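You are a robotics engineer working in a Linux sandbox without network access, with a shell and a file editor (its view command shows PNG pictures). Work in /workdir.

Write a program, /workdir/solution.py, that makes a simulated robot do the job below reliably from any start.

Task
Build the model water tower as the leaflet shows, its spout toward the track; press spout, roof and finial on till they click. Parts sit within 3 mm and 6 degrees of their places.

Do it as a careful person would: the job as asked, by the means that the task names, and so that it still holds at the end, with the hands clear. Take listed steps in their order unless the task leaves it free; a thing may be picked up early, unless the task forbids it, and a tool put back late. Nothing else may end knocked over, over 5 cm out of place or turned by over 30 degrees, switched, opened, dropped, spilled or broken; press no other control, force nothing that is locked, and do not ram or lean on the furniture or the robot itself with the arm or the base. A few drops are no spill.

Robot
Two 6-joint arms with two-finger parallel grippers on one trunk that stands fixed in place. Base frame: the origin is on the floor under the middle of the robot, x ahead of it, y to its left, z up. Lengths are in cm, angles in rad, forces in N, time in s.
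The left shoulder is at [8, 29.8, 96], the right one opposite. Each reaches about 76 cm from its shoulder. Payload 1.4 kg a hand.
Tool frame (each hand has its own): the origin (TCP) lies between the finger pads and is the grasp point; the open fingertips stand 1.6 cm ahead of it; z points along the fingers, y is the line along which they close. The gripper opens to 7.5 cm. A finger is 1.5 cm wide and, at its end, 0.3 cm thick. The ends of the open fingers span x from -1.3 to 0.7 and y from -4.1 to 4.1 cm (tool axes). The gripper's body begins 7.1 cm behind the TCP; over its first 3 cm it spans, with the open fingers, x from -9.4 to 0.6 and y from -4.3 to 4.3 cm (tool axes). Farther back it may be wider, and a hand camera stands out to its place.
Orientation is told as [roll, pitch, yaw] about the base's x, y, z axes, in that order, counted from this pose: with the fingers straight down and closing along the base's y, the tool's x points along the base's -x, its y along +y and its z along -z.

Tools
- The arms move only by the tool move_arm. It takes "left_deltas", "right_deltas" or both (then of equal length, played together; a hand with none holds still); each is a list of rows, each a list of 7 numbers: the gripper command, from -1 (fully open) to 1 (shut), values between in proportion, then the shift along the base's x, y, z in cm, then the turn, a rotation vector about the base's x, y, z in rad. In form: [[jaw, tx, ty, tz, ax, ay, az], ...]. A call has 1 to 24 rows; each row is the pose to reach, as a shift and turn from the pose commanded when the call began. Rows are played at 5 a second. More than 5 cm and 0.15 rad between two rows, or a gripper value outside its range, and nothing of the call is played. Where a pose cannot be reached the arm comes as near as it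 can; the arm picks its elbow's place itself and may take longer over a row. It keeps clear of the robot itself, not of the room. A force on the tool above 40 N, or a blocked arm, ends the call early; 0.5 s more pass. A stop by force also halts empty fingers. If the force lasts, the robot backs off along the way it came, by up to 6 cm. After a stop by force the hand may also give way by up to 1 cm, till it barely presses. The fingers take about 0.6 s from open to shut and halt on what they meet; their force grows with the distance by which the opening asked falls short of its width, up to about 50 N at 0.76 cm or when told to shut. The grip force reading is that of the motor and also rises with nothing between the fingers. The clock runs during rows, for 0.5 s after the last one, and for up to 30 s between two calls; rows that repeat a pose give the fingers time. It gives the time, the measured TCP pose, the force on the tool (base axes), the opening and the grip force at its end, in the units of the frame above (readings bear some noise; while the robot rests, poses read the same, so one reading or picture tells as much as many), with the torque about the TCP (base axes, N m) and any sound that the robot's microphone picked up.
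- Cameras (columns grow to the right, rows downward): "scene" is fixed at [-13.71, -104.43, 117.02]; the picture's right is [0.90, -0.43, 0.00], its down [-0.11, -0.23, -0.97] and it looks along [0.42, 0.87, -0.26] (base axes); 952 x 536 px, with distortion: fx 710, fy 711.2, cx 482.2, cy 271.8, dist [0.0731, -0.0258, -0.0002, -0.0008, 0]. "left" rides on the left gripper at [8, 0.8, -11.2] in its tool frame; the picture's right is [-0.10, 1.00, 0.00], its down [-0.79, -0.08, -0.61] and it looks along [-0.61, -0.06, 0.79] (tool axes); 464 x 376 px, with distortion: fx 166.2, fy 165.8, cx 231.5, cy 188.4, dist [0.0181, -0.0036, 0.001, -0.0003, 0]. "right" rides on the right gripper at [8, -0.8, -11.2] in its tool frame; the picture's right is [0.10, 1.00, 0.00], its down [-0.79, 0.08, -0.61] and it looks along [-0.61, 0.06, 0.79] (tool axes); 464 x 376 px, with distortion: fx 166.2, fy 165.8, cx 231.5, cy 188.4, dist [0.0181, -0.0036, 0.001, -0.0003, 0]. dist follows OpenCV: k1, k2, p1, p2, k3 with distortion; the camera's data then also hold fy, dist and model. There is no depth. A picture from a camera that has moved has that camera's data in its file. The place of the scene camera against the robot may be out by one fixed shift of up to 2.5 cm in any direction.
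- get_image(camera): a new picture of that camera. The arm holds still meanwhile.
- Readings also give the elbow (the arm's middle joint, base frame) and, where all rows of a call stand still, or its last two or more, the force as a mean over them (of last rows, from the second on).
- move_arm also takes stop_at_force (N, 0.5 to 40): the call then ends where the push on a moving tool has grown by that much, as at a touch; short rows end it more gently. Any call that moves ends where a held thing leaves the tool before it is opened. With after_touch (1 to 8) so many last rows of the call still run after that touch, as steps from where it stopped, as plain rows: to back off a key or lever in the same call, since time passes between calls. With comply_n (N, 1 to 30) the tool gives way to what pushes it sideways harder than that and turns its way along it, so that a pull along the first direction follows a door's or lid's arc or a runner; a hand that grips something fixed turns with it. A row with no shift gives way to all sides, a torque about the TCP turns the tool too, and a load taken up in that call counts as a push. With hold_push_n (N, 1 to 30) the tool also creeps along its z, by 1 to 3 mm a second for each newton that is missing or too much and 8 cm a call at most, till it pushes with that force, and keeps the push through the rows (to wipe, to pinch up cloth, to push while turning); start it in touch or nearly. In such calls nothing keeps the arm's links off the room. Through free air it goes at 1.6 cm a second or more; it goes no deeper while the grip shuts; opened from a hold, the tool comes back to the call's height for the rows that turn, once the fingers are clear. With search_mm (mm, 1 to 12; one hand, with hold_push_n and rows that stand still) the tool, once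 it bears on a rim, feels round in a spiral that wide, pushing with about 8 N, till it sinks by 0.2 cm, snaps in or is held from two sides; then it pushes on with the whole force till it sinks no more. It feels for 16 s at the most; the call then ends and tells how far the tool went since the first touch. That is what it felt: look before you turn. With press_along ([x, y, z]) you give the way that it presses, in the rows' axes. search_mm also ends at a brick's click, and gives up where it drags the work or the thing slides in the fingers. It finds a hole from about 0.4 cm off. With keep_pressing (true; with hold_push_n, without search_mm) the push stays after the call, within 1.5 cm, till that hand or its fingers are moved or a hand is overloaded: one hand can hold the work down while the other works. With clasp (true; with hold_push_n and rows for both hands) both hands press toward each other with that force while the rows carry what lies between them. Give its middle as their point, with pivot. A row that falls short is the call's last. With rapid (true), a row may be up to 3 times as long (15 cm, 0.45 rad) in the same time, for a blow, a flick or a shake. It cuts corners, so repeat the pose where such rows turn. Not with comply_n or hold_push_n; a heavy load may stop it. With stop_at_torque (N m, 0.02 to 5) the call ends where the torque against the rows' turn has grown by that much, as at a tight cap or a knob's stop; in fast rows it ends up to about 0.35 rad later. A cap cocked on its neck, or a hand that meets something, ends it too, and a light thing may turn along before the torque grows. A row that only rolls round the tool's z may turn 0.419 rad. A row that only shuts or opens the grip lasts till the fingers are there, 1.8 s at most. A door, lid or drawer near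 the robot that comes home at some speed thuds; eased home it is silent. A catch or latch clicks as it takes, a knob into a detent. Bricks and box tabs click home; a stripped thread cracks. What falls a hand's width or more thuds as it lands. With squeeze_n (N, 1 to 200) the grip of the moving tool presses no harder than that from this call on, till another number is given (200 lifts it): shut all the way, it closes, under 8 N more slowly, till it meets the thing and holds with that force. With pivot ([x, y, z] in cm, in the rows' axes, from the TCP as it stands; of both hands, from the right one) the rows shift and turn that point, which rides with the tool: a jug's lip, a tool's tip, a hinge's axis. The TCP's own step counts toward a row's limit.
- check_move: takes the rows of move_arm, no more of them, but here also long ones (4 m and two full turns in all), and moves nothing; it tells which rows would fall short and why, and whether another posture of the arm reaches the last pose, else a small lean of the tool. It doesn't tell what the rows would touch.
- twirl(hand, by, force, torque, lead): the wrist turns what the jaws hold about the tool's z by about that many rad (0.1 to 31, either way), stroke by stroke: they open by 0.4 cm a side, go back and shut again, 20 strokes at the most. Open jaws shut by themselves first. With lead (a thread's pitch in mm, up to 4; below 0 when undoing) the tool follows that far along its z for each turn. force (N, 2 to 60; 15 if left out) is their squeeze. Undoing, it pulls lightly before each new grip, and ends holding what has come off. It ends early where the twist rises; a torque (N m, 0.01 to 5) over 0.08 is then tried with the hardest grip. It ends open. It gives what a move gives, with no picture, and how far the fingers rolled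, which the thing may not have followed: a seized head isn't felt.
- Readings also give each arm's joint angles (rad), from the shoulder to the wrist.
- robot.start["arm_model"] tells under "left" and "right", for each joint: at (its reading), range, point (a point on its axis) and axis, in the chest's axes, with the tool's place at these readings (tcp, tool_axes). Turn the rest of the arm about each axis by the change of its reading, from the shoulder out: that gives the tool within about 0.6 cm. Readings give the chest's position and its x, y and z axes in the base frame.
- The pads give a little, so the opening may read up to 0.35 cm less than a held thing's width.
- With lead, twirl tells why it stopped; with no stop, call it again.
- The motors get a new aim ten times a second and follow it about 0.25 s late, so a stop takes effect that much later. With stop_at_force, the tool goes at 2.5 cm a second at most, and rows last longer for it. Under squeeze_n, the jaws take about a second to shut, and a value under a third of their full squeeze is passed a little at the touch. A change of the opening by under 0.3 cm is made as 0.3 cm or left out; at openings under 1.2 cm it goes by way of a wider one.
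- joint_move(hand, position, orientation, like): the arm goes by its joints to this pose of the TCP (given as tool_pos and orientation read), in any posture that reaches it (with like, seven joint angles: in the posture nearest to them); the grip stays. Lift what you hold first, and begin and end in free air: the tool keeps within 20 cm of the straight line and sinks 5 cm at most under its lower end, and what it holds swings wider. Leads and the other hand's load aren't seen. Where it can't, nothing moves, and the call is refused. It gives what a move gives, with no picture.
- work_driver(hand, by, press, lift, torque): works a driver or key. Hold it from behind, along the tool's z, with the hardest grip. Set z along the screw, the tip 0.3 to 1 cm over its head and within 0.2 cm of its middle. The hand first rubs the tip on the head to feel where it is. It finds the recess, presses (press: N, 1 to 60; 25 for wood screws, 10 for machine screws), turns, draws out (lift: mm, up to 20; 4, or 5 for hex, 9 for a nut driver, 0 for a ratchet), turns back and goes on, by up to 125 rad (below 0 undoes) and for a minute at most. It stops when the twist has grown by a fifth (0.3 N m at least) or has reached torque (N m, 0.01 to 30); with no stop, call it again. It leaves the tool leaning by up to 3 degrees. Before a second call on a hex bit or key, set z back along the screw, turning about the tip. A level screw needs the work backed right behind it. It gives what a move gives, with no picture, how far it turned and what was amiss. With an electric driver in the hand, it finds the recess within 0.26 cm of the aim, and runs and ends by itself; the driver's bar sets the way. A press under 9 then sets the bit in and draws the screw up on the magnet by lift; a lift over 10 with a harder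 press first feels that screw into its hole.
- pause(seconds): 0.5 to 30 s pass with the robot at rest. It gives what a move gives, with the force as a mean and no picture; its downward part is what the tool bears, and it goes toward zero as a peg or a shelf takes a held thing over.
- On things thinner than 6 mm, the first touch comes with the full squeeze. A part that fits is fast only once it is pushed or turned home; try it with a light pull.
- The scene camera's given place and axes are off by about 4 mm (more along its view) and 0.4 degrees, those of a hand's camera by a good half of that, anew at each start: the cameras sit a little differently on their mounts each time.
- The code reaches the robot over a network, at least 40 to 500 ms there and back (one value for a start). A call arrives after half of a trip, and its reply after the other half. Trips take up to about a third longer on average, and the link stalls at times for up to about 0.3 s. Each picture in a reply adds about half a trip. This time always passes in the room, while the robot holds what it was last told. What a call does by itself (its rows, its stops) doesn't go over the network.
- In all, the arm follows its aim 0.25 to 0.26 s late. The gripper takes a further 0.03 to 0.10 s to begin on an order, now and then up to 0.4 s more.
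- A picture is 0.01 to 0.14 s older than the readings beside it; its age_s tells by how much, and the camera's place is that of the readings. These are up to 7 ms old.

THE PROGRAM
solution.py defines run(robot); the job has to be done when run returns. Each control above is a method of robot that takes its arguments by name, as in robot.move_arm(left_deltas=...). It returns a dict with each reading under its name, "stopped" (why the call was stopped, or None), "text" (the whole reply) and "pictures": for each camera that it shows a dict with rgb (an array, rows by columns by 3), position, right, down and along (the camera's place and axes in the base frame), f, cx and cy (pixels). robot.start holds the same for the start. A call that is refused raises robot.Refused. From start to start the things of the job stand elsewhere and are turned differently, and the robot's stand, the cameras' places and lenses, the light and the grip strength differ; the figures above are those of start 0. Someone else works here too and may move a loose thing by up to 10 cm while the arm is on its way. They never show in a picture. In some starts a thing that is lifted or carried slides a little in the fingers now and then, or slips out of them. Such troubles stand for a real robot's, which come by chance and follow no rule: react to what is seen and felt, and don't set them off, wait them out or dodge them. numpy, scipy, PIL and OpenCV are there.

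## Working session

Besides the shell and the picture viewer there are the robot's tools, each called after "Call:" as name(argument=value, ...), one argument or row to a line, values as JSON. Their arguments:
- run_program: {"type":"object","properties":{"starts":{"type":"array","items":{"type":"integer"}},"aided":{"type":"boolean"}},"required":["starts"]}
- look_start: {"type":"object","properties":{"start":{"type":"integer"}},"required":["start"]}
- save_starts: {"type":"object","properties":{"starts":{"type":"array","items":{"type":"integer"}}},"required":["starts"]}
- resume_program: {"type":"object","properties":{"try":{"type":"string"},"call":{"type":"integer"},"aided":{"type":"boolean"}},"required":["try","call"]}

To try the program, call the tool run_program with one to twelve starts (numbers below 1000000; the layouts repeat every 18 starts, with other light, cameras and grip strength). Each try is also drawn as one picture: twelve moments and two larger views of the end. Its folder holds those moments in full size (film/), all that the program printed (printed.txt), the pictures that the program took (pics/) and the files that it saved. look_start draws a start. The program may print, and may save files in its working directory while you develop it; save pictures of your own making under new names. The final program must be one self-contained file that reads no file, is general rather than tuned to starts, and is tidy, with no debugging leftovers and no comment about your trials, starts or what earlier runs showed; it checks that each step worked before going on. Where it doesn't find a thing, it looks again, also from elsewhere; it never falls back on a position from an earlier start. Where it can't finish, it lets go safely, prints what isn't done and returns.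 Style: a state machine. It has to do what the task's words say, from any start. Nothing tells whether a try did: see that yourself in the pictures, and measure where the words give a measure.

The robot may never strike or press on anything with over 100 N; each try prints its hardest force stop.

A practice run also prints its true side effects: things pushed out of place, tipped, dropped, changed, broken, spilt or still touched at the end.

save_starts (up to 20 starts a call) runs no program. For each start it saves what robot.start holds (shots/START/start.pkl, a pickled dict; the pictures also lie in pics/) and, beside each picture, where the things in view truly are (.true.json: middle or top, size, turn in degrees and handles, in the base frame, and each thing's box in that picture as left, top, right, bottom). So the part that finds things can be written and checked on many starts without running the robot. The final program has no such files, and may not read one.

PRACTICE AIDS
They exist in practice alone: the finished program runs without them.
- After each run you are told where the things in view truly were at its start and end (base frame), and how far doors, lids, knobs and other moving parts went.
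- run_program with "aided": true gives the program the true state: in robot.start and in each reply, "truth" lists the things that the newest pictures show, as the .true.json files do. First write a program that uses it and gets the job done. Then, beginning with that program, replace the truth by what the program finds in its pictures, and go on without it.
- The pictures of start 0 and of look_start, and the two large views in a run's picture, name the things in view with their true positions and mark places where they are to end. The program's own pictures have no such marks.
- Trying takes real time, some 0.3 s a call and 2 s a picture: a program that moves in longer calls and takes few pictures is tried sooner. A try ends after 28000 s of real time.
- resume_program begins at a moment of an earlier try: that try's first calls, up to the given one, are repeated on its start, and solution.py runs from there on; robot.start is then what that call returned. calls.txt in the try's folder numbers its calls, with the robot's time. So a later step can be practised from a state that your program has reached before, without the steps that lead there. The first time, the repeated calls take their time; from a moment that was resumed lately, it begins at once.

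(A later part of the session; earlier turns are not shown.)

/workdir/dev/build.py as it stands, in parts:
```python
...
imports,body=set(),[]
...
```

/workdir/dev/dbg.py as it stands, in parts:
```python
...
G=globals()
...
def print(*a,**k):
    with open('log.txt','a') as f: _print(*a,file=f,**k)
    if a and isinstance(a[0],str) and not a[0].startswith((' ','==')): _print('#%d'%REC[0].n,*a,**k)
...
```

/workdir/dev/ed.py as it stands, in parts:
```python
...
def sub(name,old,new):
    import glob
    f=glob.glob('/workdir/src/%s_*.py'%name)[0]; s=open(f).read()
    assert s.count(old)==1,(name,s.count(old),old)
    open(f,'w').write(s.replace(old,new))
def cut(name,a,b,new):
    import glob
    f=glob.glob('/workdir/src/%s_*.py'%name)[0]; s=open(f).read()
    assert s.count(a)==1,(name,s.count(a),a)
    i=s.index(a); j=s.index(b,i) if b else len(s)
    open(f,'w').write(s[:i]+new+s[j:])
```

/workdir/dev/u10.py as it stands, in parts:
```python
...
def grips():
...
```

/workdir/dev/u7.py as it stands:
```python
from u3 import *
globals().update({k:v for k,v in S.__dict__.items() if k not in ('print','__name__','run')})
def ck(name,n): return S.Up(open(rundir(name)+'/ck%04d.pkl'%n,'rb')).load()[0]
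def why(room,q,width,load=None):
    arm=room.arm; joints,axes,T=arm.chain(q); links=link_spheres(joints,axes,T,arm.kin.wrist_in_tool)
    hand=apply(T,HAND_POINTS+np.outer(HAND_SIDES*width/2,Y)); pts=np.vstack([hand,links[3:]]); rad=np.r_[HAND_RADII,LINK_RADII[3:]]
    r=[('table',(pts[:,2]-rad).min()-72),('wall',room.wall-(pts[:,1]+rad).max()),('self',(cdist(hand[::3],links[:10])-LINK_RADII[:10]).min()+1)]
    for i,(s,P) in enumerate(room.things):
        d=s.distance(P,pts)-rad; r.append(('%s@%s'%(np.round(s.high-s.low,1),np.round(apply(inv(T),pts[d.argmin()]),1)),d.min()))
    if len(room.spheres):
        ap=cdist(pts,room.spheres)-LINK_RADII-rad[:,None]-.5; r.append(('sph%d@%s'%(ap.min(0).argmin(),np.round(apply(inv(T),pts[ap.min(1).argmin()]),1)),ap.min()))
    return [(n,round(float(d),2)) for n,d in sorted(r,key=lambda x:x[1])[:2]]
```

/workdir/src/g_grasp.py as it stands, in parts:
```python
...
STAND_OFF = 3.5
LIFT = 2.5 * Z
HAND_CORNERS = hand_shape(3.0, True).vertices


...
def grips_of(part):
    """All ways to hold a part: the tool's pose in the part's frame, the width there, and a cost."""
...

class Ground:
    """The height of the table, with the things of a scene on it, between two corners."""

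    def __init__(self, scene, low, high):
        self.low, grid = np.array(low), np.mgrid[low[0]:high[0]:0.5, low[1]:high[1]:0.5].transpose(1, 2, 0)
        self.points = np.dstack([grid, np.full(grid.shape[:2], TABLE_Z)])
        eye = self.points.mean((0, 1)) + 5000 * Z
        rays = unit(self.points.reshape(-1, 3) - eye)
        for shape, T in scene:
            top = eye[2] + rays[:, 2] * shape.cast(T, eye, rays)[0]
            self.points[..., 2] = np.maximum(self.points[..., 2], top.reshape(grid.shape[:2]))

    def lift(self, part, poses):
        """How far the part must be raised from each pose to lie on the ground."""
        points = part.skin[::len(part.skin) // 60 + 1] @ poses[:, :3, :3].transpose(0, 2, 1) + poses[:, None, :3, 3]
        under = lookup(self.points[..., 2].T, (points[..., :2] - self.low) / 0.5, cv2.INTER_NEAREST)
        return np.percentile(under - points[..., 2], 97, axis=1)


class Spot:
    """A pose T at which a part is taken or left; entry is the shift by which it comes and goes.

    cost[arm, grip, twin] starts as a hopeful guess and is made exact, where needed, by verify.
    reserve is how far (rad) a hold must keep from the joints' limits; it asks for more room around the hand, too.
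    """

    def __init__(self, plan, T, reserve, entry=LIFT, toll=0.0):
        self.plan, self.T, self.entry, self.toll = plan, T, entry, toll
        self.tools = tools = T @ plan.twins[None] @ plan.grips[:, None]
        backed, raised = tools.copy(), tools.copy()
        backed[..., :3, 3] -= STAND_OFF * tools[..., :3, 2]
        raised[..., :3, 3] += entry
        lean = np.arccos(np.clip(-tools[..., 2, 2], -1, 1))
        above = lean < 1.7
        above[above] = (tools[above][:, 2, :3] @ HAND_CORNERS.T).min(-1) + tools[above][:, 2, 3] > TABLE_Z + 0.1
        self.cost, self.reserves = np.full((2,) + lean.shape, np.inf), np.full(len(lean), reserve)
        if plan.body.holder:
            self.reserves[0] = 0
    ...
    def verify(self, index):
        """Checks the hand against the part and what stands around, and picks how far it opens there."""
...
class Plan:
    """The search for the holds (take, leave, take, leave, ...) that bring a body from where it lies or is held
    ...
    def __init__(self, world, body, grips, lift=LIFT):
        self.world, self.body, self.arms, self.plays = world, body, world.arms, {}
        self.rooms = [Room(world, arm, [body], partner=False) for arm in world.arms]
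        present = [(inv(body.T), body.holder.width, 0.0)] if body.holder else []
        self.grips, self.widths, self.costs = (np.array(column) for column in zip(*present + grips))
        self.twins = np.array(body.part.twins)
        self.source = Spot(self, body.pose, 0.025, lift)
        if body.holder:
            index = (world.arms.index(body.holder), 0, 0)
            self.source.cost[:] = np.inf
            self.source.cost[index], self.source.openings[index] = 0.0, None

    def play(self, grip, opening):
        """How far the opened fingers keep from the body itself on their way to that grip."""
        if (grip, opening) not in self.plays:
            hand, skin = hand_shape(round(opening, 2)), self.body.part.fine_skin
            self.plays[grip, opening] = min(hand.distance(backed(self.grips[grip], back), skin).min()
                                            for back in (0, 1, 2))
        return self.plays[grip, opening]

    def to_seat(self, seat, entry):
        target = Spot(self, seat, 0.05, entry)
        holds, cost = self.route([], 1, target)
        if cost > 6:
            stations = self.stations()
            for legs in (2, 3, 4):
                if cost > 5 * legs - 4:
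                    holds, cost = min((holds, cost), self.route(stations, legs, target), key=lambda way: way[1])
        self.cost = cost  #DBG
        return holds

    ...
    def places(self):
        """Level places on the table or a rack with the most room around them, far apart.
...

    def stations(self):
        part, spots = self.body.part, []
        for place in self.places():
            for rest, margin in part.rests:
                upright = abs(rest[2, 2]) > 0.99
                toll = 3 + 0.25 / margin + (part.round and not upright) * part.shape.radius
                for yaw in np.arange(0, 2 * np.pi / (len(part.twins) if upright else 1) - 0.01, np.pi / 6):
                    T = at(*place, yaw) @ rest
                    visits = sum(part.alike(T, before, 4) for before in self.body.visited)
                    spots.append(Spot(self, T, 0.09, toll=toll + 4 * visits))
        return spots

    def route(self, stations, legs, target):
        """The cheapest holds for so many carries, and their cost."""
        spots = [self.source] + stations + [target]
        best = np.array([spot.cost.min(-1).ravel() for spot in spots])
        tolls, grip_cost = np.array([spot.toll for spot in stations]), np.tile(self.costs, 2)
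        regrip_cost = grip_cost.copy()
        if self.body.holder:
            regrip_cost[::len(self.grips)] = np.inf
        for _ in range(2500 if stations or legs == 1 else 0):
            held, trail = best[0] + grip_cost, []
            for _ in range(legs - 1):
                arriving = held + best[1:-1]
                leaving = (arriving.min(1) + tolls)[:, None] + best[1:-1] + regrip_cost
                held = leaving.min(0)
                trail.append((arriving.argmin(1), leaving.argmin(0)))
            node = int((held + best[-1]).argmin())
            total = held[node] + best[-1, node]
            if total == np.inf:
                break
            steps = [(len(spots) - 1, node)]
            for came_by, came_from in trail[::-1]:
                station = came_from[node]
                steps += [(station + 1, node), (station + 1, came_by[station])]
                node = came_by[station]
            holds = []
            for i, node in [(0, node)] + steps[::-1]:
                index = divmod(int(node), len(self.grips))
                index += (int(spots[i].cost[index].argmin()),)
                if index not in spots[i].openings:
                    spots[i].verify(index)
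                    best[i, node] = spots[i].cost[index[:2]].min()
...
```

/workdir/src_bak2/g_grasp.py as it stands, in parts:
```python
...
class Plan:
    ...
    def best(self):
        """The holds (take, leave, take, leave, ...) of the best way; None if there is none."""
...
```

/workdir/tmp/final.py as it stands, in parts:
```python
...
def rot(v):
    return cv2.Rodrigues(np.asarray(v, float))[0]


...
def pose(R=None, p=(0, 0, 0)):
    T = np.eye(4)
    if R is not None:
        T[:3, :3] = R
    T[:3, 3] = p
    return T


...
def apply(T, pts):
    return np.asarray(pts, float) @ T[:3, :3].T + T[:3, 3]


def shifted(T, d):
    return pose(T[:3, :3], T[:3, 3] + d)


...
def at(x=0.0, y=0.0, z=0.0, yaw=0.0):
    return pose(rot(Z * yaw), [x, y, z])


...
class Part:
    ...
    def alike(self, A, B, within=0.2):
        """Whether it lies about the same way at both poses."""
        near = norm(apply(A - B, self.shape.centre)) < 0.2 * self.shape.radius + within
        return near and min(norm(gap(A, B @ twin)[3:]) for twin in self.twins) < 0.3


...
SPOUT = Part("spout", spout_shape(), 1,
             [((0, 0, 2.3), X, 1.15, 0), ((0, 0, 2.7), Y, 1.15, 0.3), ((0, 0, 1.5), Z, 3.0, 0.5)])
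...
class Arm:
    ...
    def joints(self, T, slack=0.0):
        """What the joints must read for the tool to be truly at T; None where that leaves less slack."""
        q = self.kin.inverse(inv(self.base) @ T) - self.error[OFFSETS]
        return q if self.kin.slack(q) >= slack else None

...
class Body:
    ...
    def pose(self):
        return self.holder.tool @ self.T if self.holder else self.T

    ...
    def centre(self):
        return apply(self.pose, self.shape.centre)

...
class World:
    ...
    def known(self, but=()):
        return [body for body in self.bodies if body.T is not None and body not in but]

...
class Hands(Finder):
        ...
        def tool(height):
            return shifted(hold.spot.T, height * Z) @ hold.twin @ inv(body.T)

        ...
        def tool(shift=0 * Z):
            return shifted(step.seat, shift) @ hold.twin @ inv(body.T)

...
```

```bash
cd /workdir/dev && cat u8.py u3.py; ls ../shots | tr '\n' ' '; ls sv*.pkl | tr '\n' ' '; nproc
```

```text
"""python u8.py PART n... : offline plan for one part"""
from u3 import *
name=sys.argv[1]
for n in map(int,sys.argv[2:]):
    w=load(n); used=[]
    for st in w.steps:
        home(w)
        b=next(b for b in w.parts if b.part is st.part and b not in used); used.append(b); t=time.process_time()
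        if name in b.name:
            if not b.base: w.rest(b)
            p=S.Plan(w,b,S.grips_of(b.part)); h=p.to_seat(st.seat,st.entry); t=time.process_time()-t
            d=lambda x:'%s%s w%.1f L%.0f @%s'%(x.arm.name[0],'XYZ'[int(abs(x.grip[:3,1]).argmax())],x.width,degrees(S.angle(x.tool[:3,2],-S.Z)),x.tool[:2,3].round().astype(int))
            print(n,'%.1f %.0fs'%(p.cost,t),'up',b.T[2,:3].round(1),' | '.join(d(x) for x in h or []),flush=True)
            break
        w.put(b,st.seat,S.spread(.1,.01)); b.base=st.base
"""offline planning on the surveyed layouts"""
from replay import *
import time
from numpy import degrees
def load(n): return S.Up(open('/workdir/tmp/sv%d.pkl'%n,'rb')).load()
def stand(w,arm,T,width):
    arm.reads(arm.kin.forward(arm.joints(T,-1))); arm.width=width
def home(w):
    for a in w.arms: stand(w,a,S.pose(S.HAND_DOWN,[29,31*a.side,100]),7.5)
S.print=lambda *a,**k:None
if __name__=='__main__':
  for n in map(int,sys.argv[1:]):
    w=load(n); out=[]; used=[]
    for st in w.steps:
        home(w)
        b=next(b for b in w.parts if b.part is st.part and b not in used); used.append(b); t=time.process_time()
        if b.T is None: out.append(b.name+' LOST'); w.put(b,st.seat,S.spread(.1,.01)); b.base=st.base; continue
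        if b.part is S.CASING and b.T[2,2]<-.5: w.reframe(b,S.pose(S.rot(np.pi*S.X),6.9*S.Z))
        if not b.base: w.rest(b)
        p=S.Plan(w,b,S.grips_of(b.part)); h=p.to_seat(st.seat,st.entry); t=time.process_time()-t
        s='%s:%s %.1f'%(b.name[-6:-2],'NONE' if h is None else ''.join(x.arm.name[0] for x in h[::2]),p.cost)+(' %.0fs'%t if t>8 else '')
        w.put(b,st.seat,S.spread(.1,.01)); b.base=st.base
        if h:
            hold=h[-1]; s+=' L%.0f'%degrees(S.angle(hold.tool[:3,2],-S.Z))
            arm=hold.arm; T=S.shifted(hold.tool,(st.mouth+.3)*S.Z); stand(w,arm,T,hold.width); w.put(b,S.inv(hold.twin@hold.grip),S.spread(.1,.01),arm)
            got=[]; w.travel=lambda a,T,o=None: got.append((a,T)); t=time.process_time()
            w.watch(arm,st,[T,S.backed(hold.tool,3.5)]); eye=(got[0][1]@got[0][0].mount)[:3,3]-st.seat[:3,3]
            s+=' w%.0f/%.0f'%(S.norm(eye),time.process_time()-t)
            w.put(b,st.seat,S.spread(.1,.01)); b.base=st.base
            if st.click:
                if hold.tool[2,2]>-0.8 or b.part is S.SPOUT:
                    g=S.Plan(w,b,S.press_grips(b.part),0*S.Z).in_place(); hold=g and g[0]
                    s+=' P'+('NONE' if not g else hold.arm.name[0]+'%.0f'%degrees(S.angle(hold.tool[:3,2],-S.Z)))
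        out.append(s)
    print(n,' | '.join(out),flush=True)
0 1 10 11 12 13 14 15 16 17 18 19 2 22 3 34 36 4 5 6 7 8 9 2
ls: cannot access 'sv*.pkl': No such file or directory
```

```bash
cd /workdir/dev && export OMP_NUM_THREADS=1 && cat ed.py && python - <<'E'
from ed import *
sub('g','''    reserve is how far (rad) a hold must keep from the joints' limits; it asks for more room around the hand, too.
    """

    def __init__(self, plan, T, reserve, entry=LIFT, toll=0.0):
        self.plan, self.T, self.entry, self.toll = plan, T, entry, toll
''','''    reserve is how far (rad) a hold must keep from the joints' limits; it asks for more room around the hand, too.
    rest is the spot at which the part comes to lie when it is left here.
    """

    def __init__(self, plan, T, reserve, entry=LIFT, toll=0.0, rest=None):
        self.plan, self.T, self.entry, self.toll, self.rest = plan, T, entry, toll, rest or self
''')
sub('g','''            stations = self.stations()
            for legs in (2, 3, 4):
                if cost > 5 * legs - 4:
                    holds, cost = min((holds, cost), self.route(stations, legs, target), key=lambda way: way[1])
''','''            for legs, tipped in ((2, False), (3, False), (2, True), (3, True), (4, True)):
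                if cost > 5 * legs - 4 + 8 * tipped:
                    way = self.route(self.stations(tipped), legs, target)
                    holds, cost = min((holds, cost), way, key=lambda way: way[1])
''')
cut('g','''    def stations(self):''','''    def route(''','''    def stations(self, tipped=False):
        """The spots where the body can lie. With tipped, also those where it is left on an edge
        and settles from there, which turns it farther than the hand can turn so near the table."""
        if not self.level_spots:
            part = self.body.part
            for place, (rest, margin) in itertools.product(self.places(), part.rests):
                upright = abs(rest[2, 2]) > 0.99
                toll = 3 + 0.25 / margin + (part.round and not upright) * part.shape.radius
                for yaw in np.arange(0, 2 * np.pi / (len(part.twins) if upright else 1) - 0.01, np.pi / 6):
                    T = at(*place, yaw) @ rest
                    visits = sum(part.alike(T, before, 4) for before in self.body.visited)
                    self.level_spots.append(Spot(self, T, 0.09, toll=toll + 4 * visits))
                    self.tips += [(self.level_spots[-1], at(*place, yaw) @ on_edge(part.shape, rest, TIP * axis))
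                                  for axis in (X, -X, Y, -Y) if margin > 1.6 * TIP]
        if tipped and not self.tipped_spots:
            self.tipped_spots = [Spot(self, T, 0.09, toll=spot.toll + 1, rest=spot) for spot, T in self.tips]
        return self.level_spots + self.tipped_spots * tipped

''')
sub('g','''        self.world, self.body, self.arms, self.plays = world, body, world.arms, {}
''','''        self.world, self.body, self.arms, self.plays = world, body, world.arms, {}
        self.level_spots, self.tips, self.tipped_spots = [], [], []
''')
sub('g','''class Ground:''','''def on_edge(shape, rest, turn):
    """The resting pose turned by that rotation vector, and raised till the shape stands on its edge."""
    T = pose(rot(turn)) @ rest
    return shifted(T, -apply(T, shape.vertices)[:, 2].min() * Z)


class Ground:''')
sub('g','''LIFT = 2.5 * Z
''','''LIFT = 2.5 * Z
TIP = 0.25
''')
sub('g','''        regrip_cost = grip_cost.copy()
''','''        rests, regrip_cost = [spots.index(spot.rest) for spot in stations], grip_cost.copy()
''')
sub('g','''[:, None] + best[1:-1] + regrip_cost''','''[:, None] + best[rests] + regrip_cost''')
sub('g','''steps += [(station + 1, node), (station + 1, came_by[station])]''','''steps += [(rests[station], node), (station + 1, came_by[station])]''')
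E
cd .. && python dev/build.py && cd dev && cat > u12.py <<'E'
from u7 import *
import time
for n in sys.argv[2:]:
    w=ck(sys.argv[1],int(n)); st=w.steps[4]; b=next(b for b in w.parts if b.part is SPOUT)
    t0=time.time(); p=Plan(w,b,grips_of(SPOUT)); h=p.to_seat(st.seat,st.entry); print(n,p.cost,time.time()-t0)
    for x in h or []: print('   ',x.arm.name,x.width,x.opening,x.tool[:3,3].round(1),'z',x.tool[:3,2].round(2),'x',x.tool[:3,0].round(2),x.spot.T[2,:3].round(2))
E
python u12.py 042_143 227 240 256
```

```text
"""tiny editing helper"""
def sub(name,old,new):
    import glob
    f=glob.glob('/workdir/src/%s_*.py'%name)[0]; s=open(f).read()
    assert s.count(old)==1,(name,s.count(old),old)
    open(f,'w').write(s.replace(old,new))
def cut(name,a,b,new):
    import glob
    f=glob.glob('/workdir/src/%s_*.py'%name)[0]; s=open(f).read()
    assert s.count(a)==1,(name,s.count(a),a)
    i=s.index(a); j=s.index(b,i) if b else len(s)
    open(f,'w').write(s[:i]+new+s[j:])
227 27.686997620737053 30.152568101882935
    left 3.0 4.7 [27.2 25.3 74.7] z [-0.01  0.02 -1.  ] x [ 0.18 -0.98 -0.02] [1.   0.02 0.  ]
    left 3.0 4.7 [49.5 10.6 74. ] z [ 0.  0. -1.] x [0. 1. 0.] [1. 0. 0.]
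    left 3.0 4.7 [49.5 11.3 73.8] z [-0.   -0.5  -0.87] x [-0.   -0.87  0.5 ] [1. 0. 0.]
    left 3.0 4.7 [49.1 11.7 73.7] z [ 0.62 -0.36 -0.7 ] x [-0.61  0.35 -0.72] [ 0.25 -0.97  0.  ]
    left 1.15 2.8499999999999996 [49.2 10.1 73.9] z [ 0.2   0.35 -0.91] x [-0.46 -0.79 -0.41] [ 0. -1.  0.]
    left 1.15 2.8499999999999996 [34.9 10.3 83.9] z [-0.42 -0.81 -0.41] x [-0.19 -0.36  0.91] [-0.  0.  1.]
240 24.7721852656101 23.79830765724182
    left 2.91 None [27.2 25.3 77. ] z [-0.01  0.01 -1.  ] x [-0.18  0.98  0.01] [ 1.   -0.01  0.01]
    left 2.91 4.61 [49.4 10.6 74.1] z [-0.   -0.02 -1.  ] x [ 0.   -1.    0.02] [1. 0. 0.]
    left 3.0 4.7 [49.5 11.3 73.8] z [-0.   -0.5  -0.87] x [-0.   -0.87  0.5 ] [1. 0. 0.]
    left 3.0 4.7 [49.1 11.8 73.7] z [ 0.62 -0.36 -0.7 ] x [-0.61  0.35 -0.72] [ 0.25 -0.97  0.  ]
    left 1.15 2.8499999999999996 [49.2 10.1 73.9] z [ 0.2   0.35 -0.91] x [-0.46 -0.79 -0.41] [ 0. -1.  0.]
    left 1.15 2.8499999999999996 [34.9 10.3 83.9] z [-0.42 -0.81 -0.41] x [-0.19 -0.36  0.91] [-0.  0.  1.]
256 27.755634714483108 22.26734757423401
    left 3.0 4.7 [50.4 11.1 74. ] z [ 0.06  0.09 -0.99] x [-0.53 -0.84 -0.11] [ 1.    0.   -0.01]
    left 3.0 4.7 [48.6 22.2 74. ] z [ 0.05  0.09 -0.99] x [-0.5  -0.86 -0.1 ] [1. 0. 0.]
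    left 3.0 4.7 [48.3 21.7 73.8] z [ 0.25  0.43 -0.87] x [0.43 0.75 0.5 ] [1. 0. 0.]
    left 3.0 4.7 [49.1 11.8 73.7] z [ 0.62 -0.36 -0.7 ] x [-0.61  0.35 -0.72] [ 0.25 -0.97  0.  ]
    left 1.15 2.8499999999999996 [49.1 10.1 73.9] z [ 0.2   0.35 -0.91] x [-0.46 -0.79 -0.41] [ 0. -1.  0.]
    left 1.15 2.8499999999999996 [34.9 10.3 83.9] z [-0.42 -0.81 -0.41] x [-0.19 -0.36  0.91] [-0.  0.  1.]
```

```bash
cd /workdir/dev && export OMP_NUM_THREADS=1 && python - <<'E'
from ed import *
sub('g','toll=spot.toll + 1, rest=spot','toll=spot.toll + 3, rest=spot')
E
cd .. && python dev/build.py && cd dev && cat > u12.py <<'E'
from u7 import *
import time
for n in sys.argv[2:]:
    w=ck(sys.argv[1],int(n)); st=w.steps[4]; b=next(b for b in w.parts if b.part is SPOUT)
    t0=time.time(); p=Plan(w,b,grips_of(SPOUT)); h=p.to_seat(st.seat,st.entry); print(n,p.cost,time.time()-t0)
    for x in h or []:
        ai=p.arms.index(x.arm); gi=next(i for i,g in enumerate(p.grips) if np.allclose(g,x.grip))
        print('   ',x.arm.name,x.width,x.opening,x.tool[:3,3].round(1),'z',x.tool[:3,2].round(2),'x',x.tool[:3,0].round(2),x.spot.T[2,:3].round(2),'c %.1f g %.1f toll %.1f'%(x.spot.cost[ai,gi].min(),p.costs[gi],x.spot.toll),why(p.rooms[ai],x.arm.joints(x.tool,-1),x.opening or 3))
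E
python u12.py 042_143 227 277 417 & (sed -i 's/w=load(n); used=\[\]/w=load(n); used=[]\n    for x in w.bodies: x.riders=[]/' u8.py; python u8.py spout 0 1 2 3 4 5 6 7 8 9 10 11 12 13 14 15 16 17); wait
```

```text
0 14.6 23s up [ 1. -0.  0.] lZ w3.0 L1 @[52 30] | lZ w3.0 L0 @[39  1] | rY w1.1 L12 @[38  2] | rY w1.1 L78 @[55 11]
1 17.6 17s up [ 1. -0.  0.] lZ w3.0 L25 @[58 42] | lZ w3.0 L24 @[51 38] | lY w1.1 L24 @[52 37] | lY w1.1 L66 @[50  6]
2 17.2 12s up [1. 0. 0.] lZ w3.0 L12 @[48 23] | lZ w3.0 L12 @[37 16] | rY w1.1 L18 @[38 15] | rY w1.1 L72 @[38 -9]
227 29.686997620737053 29.95217752456665
    left 3.0 4.7 [27.2 25.3 74.7] z [-0.01  0.02 -1.  ] x [ 0.18 -0.98 -0.02] [1.   0.02 0.  ] c 0.5 g 2.3 toll 0.0 [('[19.  22.   1.6]@[ 0.6 -2.4  1.5]', 0.49), ('table', 1.09)]
    left 3.0 4.7 [49.5 10.6 74. ] z [ 0.  0. -1.] x [0. 1. 0.] [1. 0. 0.] c 0.9 g 2.3 toll 4.4 [('table', 0.46), ('[15. 16.  2.]@[ 0.3 -3.  -0.5]', 2.87)]
    left 3.0 4.7 [49.5 11.3 73.8] z [-0.   -0.5  -0.87] x [-0.   -0.87  0.5 ] [1. 0. 0.] c 3.4 g 2.3 toll 4.4 [('table', 0.19), ('[19.  22.   1.6]@[-9.3  5.6 -4.6]', 0.71)]
    left 3.0 4.7 [49.1 11.7 73.7] z [ 0.62 -0.36 -0.7 ] x [-0.61  0.35 -0.72] [ 0.25 -0.97  0.  ] c 3.7 g 2.3 toll 6.5 [('table', 0.16), ('[1.3 1.3 2.4]@[  9.9   1.6 -12.9]', 1.07)]
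    left 1.15 2.8499999999999996 [49.2 10.1 73.9] z [ 0.2   0.35 -0.91] x [-0.46 -0.79 -0.41] [ 0. -1.  0.] c 1.3 g 1.8 toll 3.5 [('table', 0.22), ('[15. 16.  2.]@[ 0.6  3.3 -3.3]', 3.05)]
    left 1.15 2.8499999999999996 [34.9 10.3 83.9] z [-0.42 -0.81 -0.41] x [-0.19 -0.36  0.91] [-0.  0.  1.] c 2.5 g 1.8 toll 0.0 [('[5.8 7.7 1.6]@[-1.4  1.4  0.5]', 1.15), ('[5.2 0.8 7.6]@[-0.6 -1.4  1.5]', 2.54)]
277 30.231383562579296 24.57981848716736
    left 3.0 4.7 [48.  22.6 73.8] z [-0.  0. -1.] x [ 0. -1. -0.] [1. 0. 0.] c 1.2 g 2.3 toll 0.0 [('table', 0.21), ('[19.  22.   1.6]@[-1.5  2.8  0.4]', 0.78)]
    left 3.0 4.7 [49.5 10.6 74. ] z [ 0.  0. -1.] x [0. 1. 0.] [1. 0. 0.] c 0.9 g 2.3 toll 4.4 [('table', 0.46), ('[15. 16.  2.]@[ 0.3 -3.  -0.5]', 2.89)]
    left 3.0 4.7 [49.5 11.3 73.8] z [-0.   -0.5  -0.87] x [-0.   -0.87  0.5 ] [1. 0. 0.] c 3.4 g 2.3 toll 4.4 [('table', 0.19), ('[19.  22.   1.6]@[-9.3  5.6 -4.6]', 0.69)]
    left 3.0 4.7 [49.1 11.8 73.7] z [ 0.62 -0.36 -0.7 ] x [-0.61  0.35 -0.72] [ 0.25 -0.97  0.  ] c 3.7 g 2.3 toll 6.5 [('table', 0.16), ('[1.3 1.3 2.4]@[  9.9   1.6 -12.9]', 1.06)]
    left 1.15 2.8499999999999996 [49.2 10.1 73.9] z [ 0.2   0.35 -0.91] x [-0.46 -0.79 -0.41] [ 0. -1.  0.] c 1.3 g 1.8 toll 3.5 [('table', 0.22), ('[15. 16.  2.]@[ 0.6  3.3 -3.3]', 3.07)]
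    left 1.15 2.8499999999999996 [34.9 10.4 83.9] z [-0.42 -0.81 -0.41] x [-0.19 -0.36  0.91] [-0.  0.  1.] c 2.4 g 1.8 toll 0.0 [('[5.8 7.7 1.6]@[-1.4  1.4  0.5]', 1.15), ('[5.2 0.8 7.6]@[-0.6 -1.4  1.5]', 2.54)]
417 30.036295754655644 21.058603763580322
    left 3.0 4.7 [47.9 21.9 74. ] z [ 0.07  0.   -1.  ] x [-1.    0.01 -0.07] [ 1.   -0.04  0.  ] c 0.8 g 2.3 toll 0.0 [('table', 0.38), ('[42.  17.2 26.5]@[-9.4 -4.4 -4.7]', 2.86)]
    left 3.0 4.7 [49.5 10.8 74. ] z [ 0.   -0.1  -0.99] x [ 0.    0.99 -0.1 ] [1. 0. 0.] c 0.8 g 2.3 toll 4.4 [('table', 0.4), ('[15. 16.  2.]@[ 0.3 -3.  -0.5]', 2.87)]
    left 3.0 4.7 [49.5 11.4 73.8] z [-0.   -0.5  -0.87] x [-0.   -0.87  0.5 ] [1. 0. 0.] c 3.4 g 2.3 toll 4.4 [('table', 0.19), ('[19.  22.   1.6]@[-9.3  5.6 -4.6]', 0.7)]
    left 3.0 4.7 [49.1 11.8 73.7] z [ 0.62 -0.36 -0.7 ] x [-0.61  0.35 -0.72] [ 0.25 -0.97  0.  ] c 3.7 g 2.3 toll 6.5 [('table', 0.16), ('[1.3 1.3 2.4]@[  9.9   1.6 -12.9]', 1.13)]
    left 1.15 2.8499999999999996 [49.2 10.1 73.9] z [ 0.2   0.35 -0.91] x [-0.46 -0.79 -0.41] [ 0. -1.  0.] c 1.3 g 1.8 toll 3.5 [('table', 0.22), ('[15. 16.  2.]@[ 0.6  3.3 -3.3]', 3.06)]
    left 1.15 2.8499999999999996 [34.9 10.4 83.9] z [-0.42 -0.81 -0.41] x [-0.19 -0.36  0.91] [-0.  0.  1.] c 2.8 g 1.8 toll 0.0 [('[5.8 7.7 1.6]@[-1.4  1.4  0.5]', 1.15), ('[5.2 0.8 7.6]@[-0.6 -1.4  1.5]', 2.54)]
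3 13.6 24s up [1. 0. 0.] lZ w3.0 L0 @[29 25] | lZ w3.0 L0 @[33  9] | lY w1.1 L24 @[33  7] | lY w1.1 L66 @[46 -6]
4 19.5 13s up [ 1. -0.  0.] lZ w3.0 L0 @[47 18] | lZ w3.0 L0 @[40 11] | rY w1.1 L36 @[41  9] | rY w1.1 L63 @[40  9] | rX w1.1 L16 @[40 11] | rX w1.1 L24 @[31 -7]
5 6.2 9s up [ 1.  0. -0.] lY w1.1 L24 @[32 28] | lY w1.1 L66 @[51 12]
6 12.2 4s up [ 1. -0. -0.] lY w1.1 L30 @[38 24] | lY w1.1 L68 @[ 47 -13] | lX w1.1 L34 @[ 48 -13] | lX w1.1 L6 @[47  6]
7 13.9 14s up [ 1. -0.  0.] lZ w3.0 L1 @[36 17] | lZ w3.0 L0 @[36 21] | rY w1.1 L24 @[35 19] | rY w1.1 L66 @[33 -1]
8 14.2 19s up [ 1.  -0.1  0.1] lZ w3.0 L7 @[24 36] | lZ w3.0 L6 @[28  0] | rY w1.1 L24 @[29 -2] | rY w1.1 L66 @[43  0]
9 7.4 6s up [ 1. -0.  0.] lY w1.1 L24 @[34 26] | lY w1.1 L66 @[55  6]
10 22.7 10s up [ 1. -0.  0.] lZ w3.0 L1 @[56 26] | lZ w3.0 L0 @[40 27] | lY w1.1 L30 @[39 25] | lY w1.1 L68 @[ 45 -17] | rX w1.1 L58 @[ 46 -17] | rX w1.1 L18 @[50 -2]
11 20.6 4s up [ 0.9 -0.3  0.2] lZ w3.0 L11 @[40 40] | lZ w3.0 L12 @[34 29] | lY w1.1 L36 @[33 28] | lY w1.1 L63 @[35 30] | lX w1.1 L22 @[35 29] | lX w1.1 L18 @[40  5]
12 13.8 32s up [ 1. -0.  0.] lZ w3.0 L1 @[45 22] | lZ w3.0 L0 @[38  1] | rY w1.1 L24 @[37 -1] | rY w1.1 L66 @[52 -7]
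13 10.3 1s up [ 1. -0. -0.] lY w1.1 L31 @[47 41] | lY w1.1 L68 @[ 45 -13] | lX w1.1 L34 @[ 46 -13] | lX w1.1 L6 @[37  7]
14 24.2 39s up [1.  0.3 0.1] lZ w3.0 L17 @[46 36] | lZ w3.0 L0 @[34 23] | lY w1.1 L36 @[34 21] | lY w1.1 L54 @[34  1] | rX w1.1 L24 @[34  0] | rX w1.1 L24 @[50  1]
15 16.3 9s up [ 1. -0.  0.] rY w1.1 L36 @[44 13] | rY w1.1 L54 @[38 -4] | rX w1.1 L48 @[38 -3] | rX w1.1 L48 @[59 -5]
16 inf 1s up [-0.2 -1.   0. ] 
17 27.1 34s up [1. 0. 0.] lZ w3.0 L25 @[27 25] | lZ w3.0 L52 @[ 32 -19] | rZ w3.0 L0 @[ 32 -20] | rZ w3.0 L0 @[ 46 -11] | lX w1.1 L36 @[ 45 -11] | lX w1.1 L54 @[35 10]
```

```bash
cd /workdir/dev && export OMP_NUM_THREADS=1 && cat > u13.py <<'E'
from u7 import *
w=ck(sys.argv[1],int(sys.argv[2])); st=w.steps[4]; b=next(b for b in w.parts if b.part is SPOUT)
print([(x.name,x.centre.round(0)) for x in w.known()])
p=Plan(w,b,grips_of(SPOUT)); sp=p.stations(); target=Spot(p,st.seat,0.05,st.entry)
groups={}
for s in sp: groups.setdefault(tuple(s.T[2,:3].round(1)+0),[]).append(s)
groups['seat']=[target]
best={k:np.min([s.cost.min(-1) for s in v],0) for k,v in groups.items()}
def exact(k,a,g):
    for _ in range(60):
        s=min(groups[k],key=lambda s:s.cost[a,g,0])
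        if not np.isfinite(s.cost[a,g,0]) or (a,g,0) in s.openings: break
        s.verify((a,g,0))
    return s.cost[a,g,0],s
side=(1.0,0.0,0.0)
for k in groups:
    if k==side: continue
    both=np.argwhere(np.isfinite(best[k]+best[side])); print(k,len(both))
    for a,g in both[:40]:
        a,g=int(a),int(g)
        s0=min(groups[k],key=lambda s:s.cost[a,g,0]); s1=min(groups[side],key=lambda s:s.cost[a,g,0])
        c0,_=exact(side,a,g); c1,_=exact(k,a,g); G=p.grips[g]; arm=p.arms[a]
        f=lambda s:why(p.rooms[a],arm.joints(s.tools[g,0],-1),p.widths[g]+.6)[0]
        print('   ',a,'XYZ'[abs(G[:3,1]).argmax()],G[:3,3].round(1),G[:3,2].round(2),'%.1f %.1f'%(c0,c1),'play %.2f'%p.play(g,p.widths[g]+.6),f(s1) if c0==np.inf else '',f(s0) if c1==np.inf else '')
E
python u13.py 042_143 277 | cut -c1-200
```

```text
[('footing', array([33.,  7., 73.])), ('trestle rack', array([ 33., -18.,  73.])), ('tank rack', array([33., 31., 73.])), ('leaflet', array([65., -3., 85.])), ('frost casing', array([32.,  6., 77.])),
(np.float64(0.0), np.float64(-1.0), np.float64(0.0)) 0
(np.float64(0.0), np.float64(0.0), np.float64(-1.0)) 0
(np.float64(0.0), np.float64(0.6), np.float64(0.8)) 0
(np.float64(-1.0), np.float64(0.0), np.float64(0.0)) 0
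(np.float64(0.0), np.float64(0.0), np.float64(1.0)) 2
    0 Y [1.3 0.  3.4] [-0.87  0.   -0.5 ] 3.5 inf play 0.22  ('table', -0.45)
    1 Y [1.3 0.  3.4] [-0.87  0.   -0.5 ] 3.5 inf play 0.22  ('[15. 16.  2.]@[  9.9   1.6 -12.9]', -1.28)
seat 3
    0 Y [1.3 0.  3.4] [-0.87  0.   -0.5 ] 3.5 inf play 0.22  ('[38.5 84.  11.5]@[  9.9  -1.6 -12.9]', -1.03)
    1 Y [1.1 0.  3.7] [-0.74  0.   -0.67] inf inf play 0.29 ('[5.2 0.8 7.6]@[  7.6   1.6 -12.9]', -0.37) ('[38.5 84.  11.5]@[-9.4  4.4 -8.2]', 1.25)
    1 Y [1.2 0.  3.6] [-0.81  0.   -0.59] 3.7 inf play 0.25  ('[38.5 84.  11.5]@[ -6.6  -5.2 -16.6]', -0.22)
```

```bash
cd /workdir/runs && for s in 126 127 129 138 139 140 128 143; do echo "== $s"; ls -la --time-style=full-iso 042_start$s | awk '{print $5,$7,$9}' | cut -c1-60 | sed -n '2,4p;$p'; ls 042_start$s | wc -l; tail -n 2 042_start$s/calls.txt 2>/dev/null | cut -c1-150; done; cat ../dev/dbg.py | head -80
```

```text
== 126
4096 05:16:00.410710277 .
4096 04:57:36.646669936 ..
20480 05:15:56.690710141 .link
315123 05:15:56.694710141 truth.pkl
29
== 127
4096 05:16:12.374021958 .
4096 04:57:36.646669936 ..
20480 05:16:07.806710548 .link
326863 05:16:07.818710548 truth.pkl
30
== 129
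4096 05:27:46.672542135 .
4096 04:57:36.646669936 ..
20480 05:27:47.513906645 .link
344385 05:17:14.722712993 truth.pkl
36
== 138
4096 05:16:24.570711160 .
4096 04:57:36.646669936 ..
20480 05:16:24.266711149 .link
332820 05:16:24.278711150 truth.pkl
33
== 139
4096 05:16:26.698771724 .
4096 04:57:36.646669936 ..
20480 05:17:25.086713372 .link
304970 05:17:25.610713391 truth.pkl
33
== 140
4096 05:16:32.462711449 .
4096 04:57:36.646669936 ..
20480 05:16:27.494711267 .link
339361 05:16:27.502711267 truth.pkl
35
== 128
4096 05:48:06.374780670 .
4096 04:57:36.646669936 ..
11973 00:00:00.000000000 calls.txt
648528 05:47:21.598779033 truth.pkl
68
564 1062.5 s move_arm
565 1065.9 s move_arm
== 143
4096 05:39:34.318761954 .
4096 04:57:36.646669936 ..
8781 00:00:00.000000000 calls.txt
500253 05:38:49.394760313 truth.pkl
53
418 809.5 s move_arm
419 813.8 s move_arm
def yaw_of(T): return math.atan2(T[1, 0], T[0, 0])
# ---- development only: logging, overlays, checkpoints
import pickle, os, time, sys, traceback
np.set_printoptions(precision=3, suppress=True, linewidth=200)
TRUE={'water tower footing':'footing','trestle parts rack':'trestle rack','tank parts rack':'tank rack','frost casing':'frost casing','trestle bent':'bent','tank platform':'platform','water tank':'tank','tank roof':'roof','roof finial':'finial','water spout':'spout','tower ladder':'ladder','water tower leaflet':'leaflet'}
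CAP=1300
class Rec:
    def __init__(s,r): s._r=r; s.start=r.start; s.n=0; s.truth={}; s.all={}
    def __getstate__(s): return dict(n=s.n,truth=s.truth,all=s.all)
    def __getattr__(s,name):
        if name.startswith('_'): raise AttributeError(name)
        f=getattr(s._r,name)
        def g(**kw):
            r=f(**kw); s.n+=1; s.last=r.get('text','')
            if s.n>CAP: raise KeyboardInterrupt
            for line in r.get('text','').split('\n'):
                if 'heard' in line.lower() or (r.get('stopped') and ':' not in line[:25]): print('   #%d TEXT'%s.n,line)
            now={}
            for t in r.get('truth') or []: now.setdefault(TRUE.get(t['name'],t['name']),[]).append((np.array(t['centre']),t['yaw'],t['tilt'],s.n))
            s.all.update(now)
            if now:
                with open('truth.pkl','ab') as fh: pickle.dump((s.n,now),fh)
            for t in r.get('truth') or []:
                k=TRUE.get(t['name'],t['name']); old=s.truth.get(k); c=np.array(t['centre'])
                held=any(a.load and a.load.name==k for a in s.world.arms)
                if old is not None and k in TRUE.values() and k!='bent' and not held and not old[1] and norm(c-old[0])>.45: print('   #%d TRUE MOVE'%s.n,k,old[0],c,t['yaw'],t['tilt'])
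                s.truth[k]=(c,held,t['yaw'],t['tilt'])
            return r
        return g
def overlay(view,fits,bodies,px=300):
    pts=np.vstack([apply(b.pose,b.shape.vertices) for b in bodies[-1:]]); uv=view.project(pts)
    m=(uv.max(0)+uv.min(0))/2; h=int(min(150,(uv.max(0)-uv.min(0)).max()*.6+22)); sc=px/(2*h)
    M=np.array([[-sc,0,px/2+sc*m[0]],[0,-sc,px/2+sc*m[1]]])
    im=cv2.warpAffine(view.rgb.astype(np.uint8),M,(px,px),flags=cv2.INTER_CUBIC); raw=im.copy()
    for b,f in fits.items():
        if not hasattr(f,'edges'): continue
        for uv,t in zip(view.project(apply(f.T,f.edges.local))@M[:,:2].T+M[:,2],f.trust): cv2.circle(im,tuple(int(v) for v in np.rint(uv*16)),14,(0,255,0) if t>0.5 else (255,255,0) if t>.2 else (255,0,255),-1,cv2.LINE_AA,4)
    return im,raw
_look=World.look
def fits_text(v): return ' '.join('%s[%s%.2f/%.0f%s]'%(b.name[-6:] if b.part.pinches else b.name[:3],'' if f.good else '!',f.match,f.count,' s%.0f'%f.surprise if f.surprise>9 else '') for b,f in v.fits.items() if f.count)
def true_error(w,rec,b):
    def err(x):
        c=[t for t in rec.all.get(x.name,[])]
        if not c: return None
        t=min(c,key=lambda t:norm(t[0]-x.centre)); return x.centre-t[0],t
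    e,f=err(b),err(w.footing)
    if e is None or f is None or e[1][3]<rec.n-2: return ''
    return '%s err %s y%.0f t%.0f'%(b.name[-6:],(e[0]-f[0]).round(2),e[1][1]-f[1][1],e[1][2])
def look(self,arms,focus=()):
    vs=_look(self,arms,focus); rec=arms[0].robot; n=rec.n-len(arms)
    for v in vs:
        n+=1; v.T=v.arm.camera
        print('   #%d look %s'%(n,v.arm.name[0]),fits_text(v))
        if focus:
            im,raw=overlay(v,v.fits,list(focus)); cv2.putText(im,'%d%s'%(n,v.arm.name[0]),(4,18),0,0.6,(255,255,0),2)
            os.makedirs('o',exist_ok=True); cv2.imwrite('o/%04d.jpg'%n,np.hstack([im,raw])[...,::-1],[1,90])
    more=[str(g) for g in self.gains if len(g)>7]+[true_error(self,rec,b) for b in list(focus)[-1:]]
    if any(more): print('        ',*more)
    return vs
World.look=look
PARTS={p.name:p for p in list(globals().values()) if isinstance(p,Part)}
G=globals()
class Pk(pickle.Pickler):
    def persistent_id(s,o):
        if isinstance(o,Part): return ('p',o.name)
        if isinstance(o,Shape):
            for p in PARTS.values():
                if p.shape is o: return ('s',p.name)
        if isinstance(o,type) and G.get(o.__name__) is o and o.__module__==Part.__module__: return ('c',o.__name__)
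        if isinstance(o,Plan): return ('n',None)
        if isinstance(o,np.ndarray) and o.ndim==3 and o.size>400000: return ('n',None)
class Up(pickle.Unpickler):
    def persistent_load(s,i): return None if i[0]=='n' else G[i[1]] if i[0]=='c' else PARTS[i[1]] if i[0]=='p' else PARTS[i[1]].shape
_load=Up.load
def _upgraded(s):
    r=_load(s); w=r[0] if isinstance(r,tuple) else r
    fresh=leaflet_steps(w)
    for st,f in zip(w.steps,fresh):
        for k,v in f.__dict__.items():
            if not hasattr(st,k): setattr(st,k,st.checked if k=='sat' else v)
```

```bash
free -m; cat /sys/fs/cgroup/memory.max /sys/fs/cgroup/memory.peak /sys/fs/cgroup/memory.events /sys/fs/cgroup/cpu.max 2>/dev/null; df -h /workdir | tail -1; ps aux --sort=-rss | head -8 | cut -c1-200; cd /workdir; tail -n 5 runs/042_start126/log.txt runs/042_start139/log.txt | cut -c1-200; ls -la runs/042_start126/.link | head; sed -n 80,140p dev/dbg.py
```

```text
               total        used        free      shared  buff/cache   available
Mem:            3984         399        3364          13         478        3585
Swap:              0           0           0
/dev/vda        252G  8.6G   73G  11% /
USER       PID %CPU %MEM    VSZ   RSS TTY      STAT START   TIME COMMAND
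root         1  0.3  0.3  69200 16004 ?        S<Ll Dec26   4:22 /process_api --firecracker-init --addr 0.0.0.0:2024 --max-ws-buffer-size 32768 --block-local-connections --log-vsock-port 5002 --contro
agent    23905  0.0  0.1   7112  4172 ?        R    06:07   0:00 ps aux --sort=-rss
agent      444  0.0  0.0   6112  3500 ?        Ss   Dec26   0:14 bash /dev/fd/3
agent    23907  0.0  0.0   7696  3364 ?        S    06:07   0:00 cut -c1-200
agent    23898  0.0  0.0   6112  3316 ?        S    06:07   0:00 bash /dev/fd/3
agent    23906  0.0  0.0   7696  3208 ?        S    06:07   0:00 head -8
==> runs/042_start126/log.txt <==
      found 72 spout [53.158 29.227 73.153] [-0.739 -0.674  0.014] 0.66/65 0.81/55
      found 66 spout [53.228 29.253 73.122] [-0.726 -0.688  0.005] 0.84/56 0.62/51
      rest spout [ 0.    -0.     0.031 -0.008 -0.016 -0.   ] 0.9599130812706183
== 268 PLAN spout  cpu 98
      truth [53.1 29.2 73.2] (-65.0, 90) est [53.294 29.221 73.147] -37 90

==> runs/042_start139/log.txt <==
== 252 PLAN spout  cpu 102
   plan [('right', array([ 45.2, -11.1,  79.1]), array([ 0.4 , -0.61, -0.68]), 1.04, None), ('right', array([37.6,  7.4, 84.7]), array([ 0.06,  0.39, -0.92]), 1.04, 2.04)] 1.3252119265000908
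== 252 FIT spout  cpu 102
   #254 look r foo[0.82/212] atform[0.75/92] spout[0.70/46]
         spout err [ 0.06  0.07 -0.16] y0 t3
total 2180
drwxr-xr-x 2 agent agent 20480 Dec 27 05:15 .
drwxr-xr-x 5 agent agent  4096 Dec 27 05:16 ..
-rw-r--r-- 1 agent agent  4746 Jan  1  1970 answer0
-rw-r--r-- 1 agent agent  1730 Jan  1  1970 answer1
-rw-r--r-- 1 agent agent  3438 Jan  1  1970 answer10
-rw-r--r-- 1 agent agent  1873 Jan  1  1970 answer100
-rw-r--r-- 1 agent agent  3448 Jan  1  1970 answer101
-rw-r--r-- 1 agent agent  3456 Jan  1  1970 answer102
-rw-r--r-- 1 agent agent  3476 Jan  1  1970 answer103
            if not hasattr(st,k): setattr(st,k,st.checked if k=='sat' else v)
    for b in w.bodies:
        for k in ('visited','failed','riders'):
            if not hasattr(b,k): setattr(b,k,[])
    for k,v in dict(unsure=False,again=False).items():
        if not hasattr(w,k): setattr(w,k,v)
    return r
Up.load=_upgraded
def _step_state(s): return dict(s.__dict__)
Step.__getstate__=_step_state
def entering(self,state):
    rec=self.arms[0].robot
    print('== %d %s %s  cpu %.0f'%(rec.n,state.name,self.body.name if self.body else '',time.process_time()))
    if state.name in ('PLAN','CHOOSE') and self.body and self.body.T is not None and self.body.name in rec.truth and not self.body.holder and self.body.name!='bent':
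        t=rec.truth[self.body.name]; print('      truth',t[0],t[2:],'est',self.body.centre,'%.0f %.0f'%(np.degrees(yaw_of(self.body.T)),np.degrees(angle(self.body.T[:3,2],Z))))
    if state.name in ('SURVEY','CHOOSE','PLAN','EXAMINE','FIT','PRESS','RELEASE','CHECK','RECOVER'):
        tr=self.trouble; self.trouble=None if state.name!='RECOVER' or isinstance(tr,Missing) else tr
        with open('ck%04d.pkl'%rec.n,'wb') as f: Pk(f).dump((self,state.name if state.name!='RECOVER' else 'SURVEY'))
        self.trouble=tr
    sys.stdout.flush()
Builder.entering=entering
def _hold_state(s): return {k:v for k,v in s.__dict__.items()}
def _spot_state(s): return dict(T=s.T,entry=s.entry)
Spot.__getstate__=_spot_state
_print=print
def print(*a,**k):
    with open('log.txt','a') as f: _print(*a,file=f,**k)
    if a and isinstance(a[0],str) and not a[0].startswith((' ','==')): _print('#%d'%REC[0].n,*a,**k)
REC=[]
def run(robot):
    if RESUME:
        w,state=Up(open(RESUME,'rb')).load(); rec=w.arms[0].robot; rec._r=robot; rec.start=robot.start; state=State[state]
    else:
        rec=Rec(robot); w=Builder(rec); state=State.SURVEY
    rec.world=w; REC.append(rec); globals()['CAP']=rec.n+CAP
    if STOP:
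        old=Builder.entering
        def ent(self,state):
            old(self,state)
            if state.name=='CHOOSE' and sum(s.done for s in self.steps)>=STOP: raise KeyboardInterrupt
        Builder.entering=ent
    try: w.build(state)
    except KeyboardInterrupt: print('stopped for the test')
```

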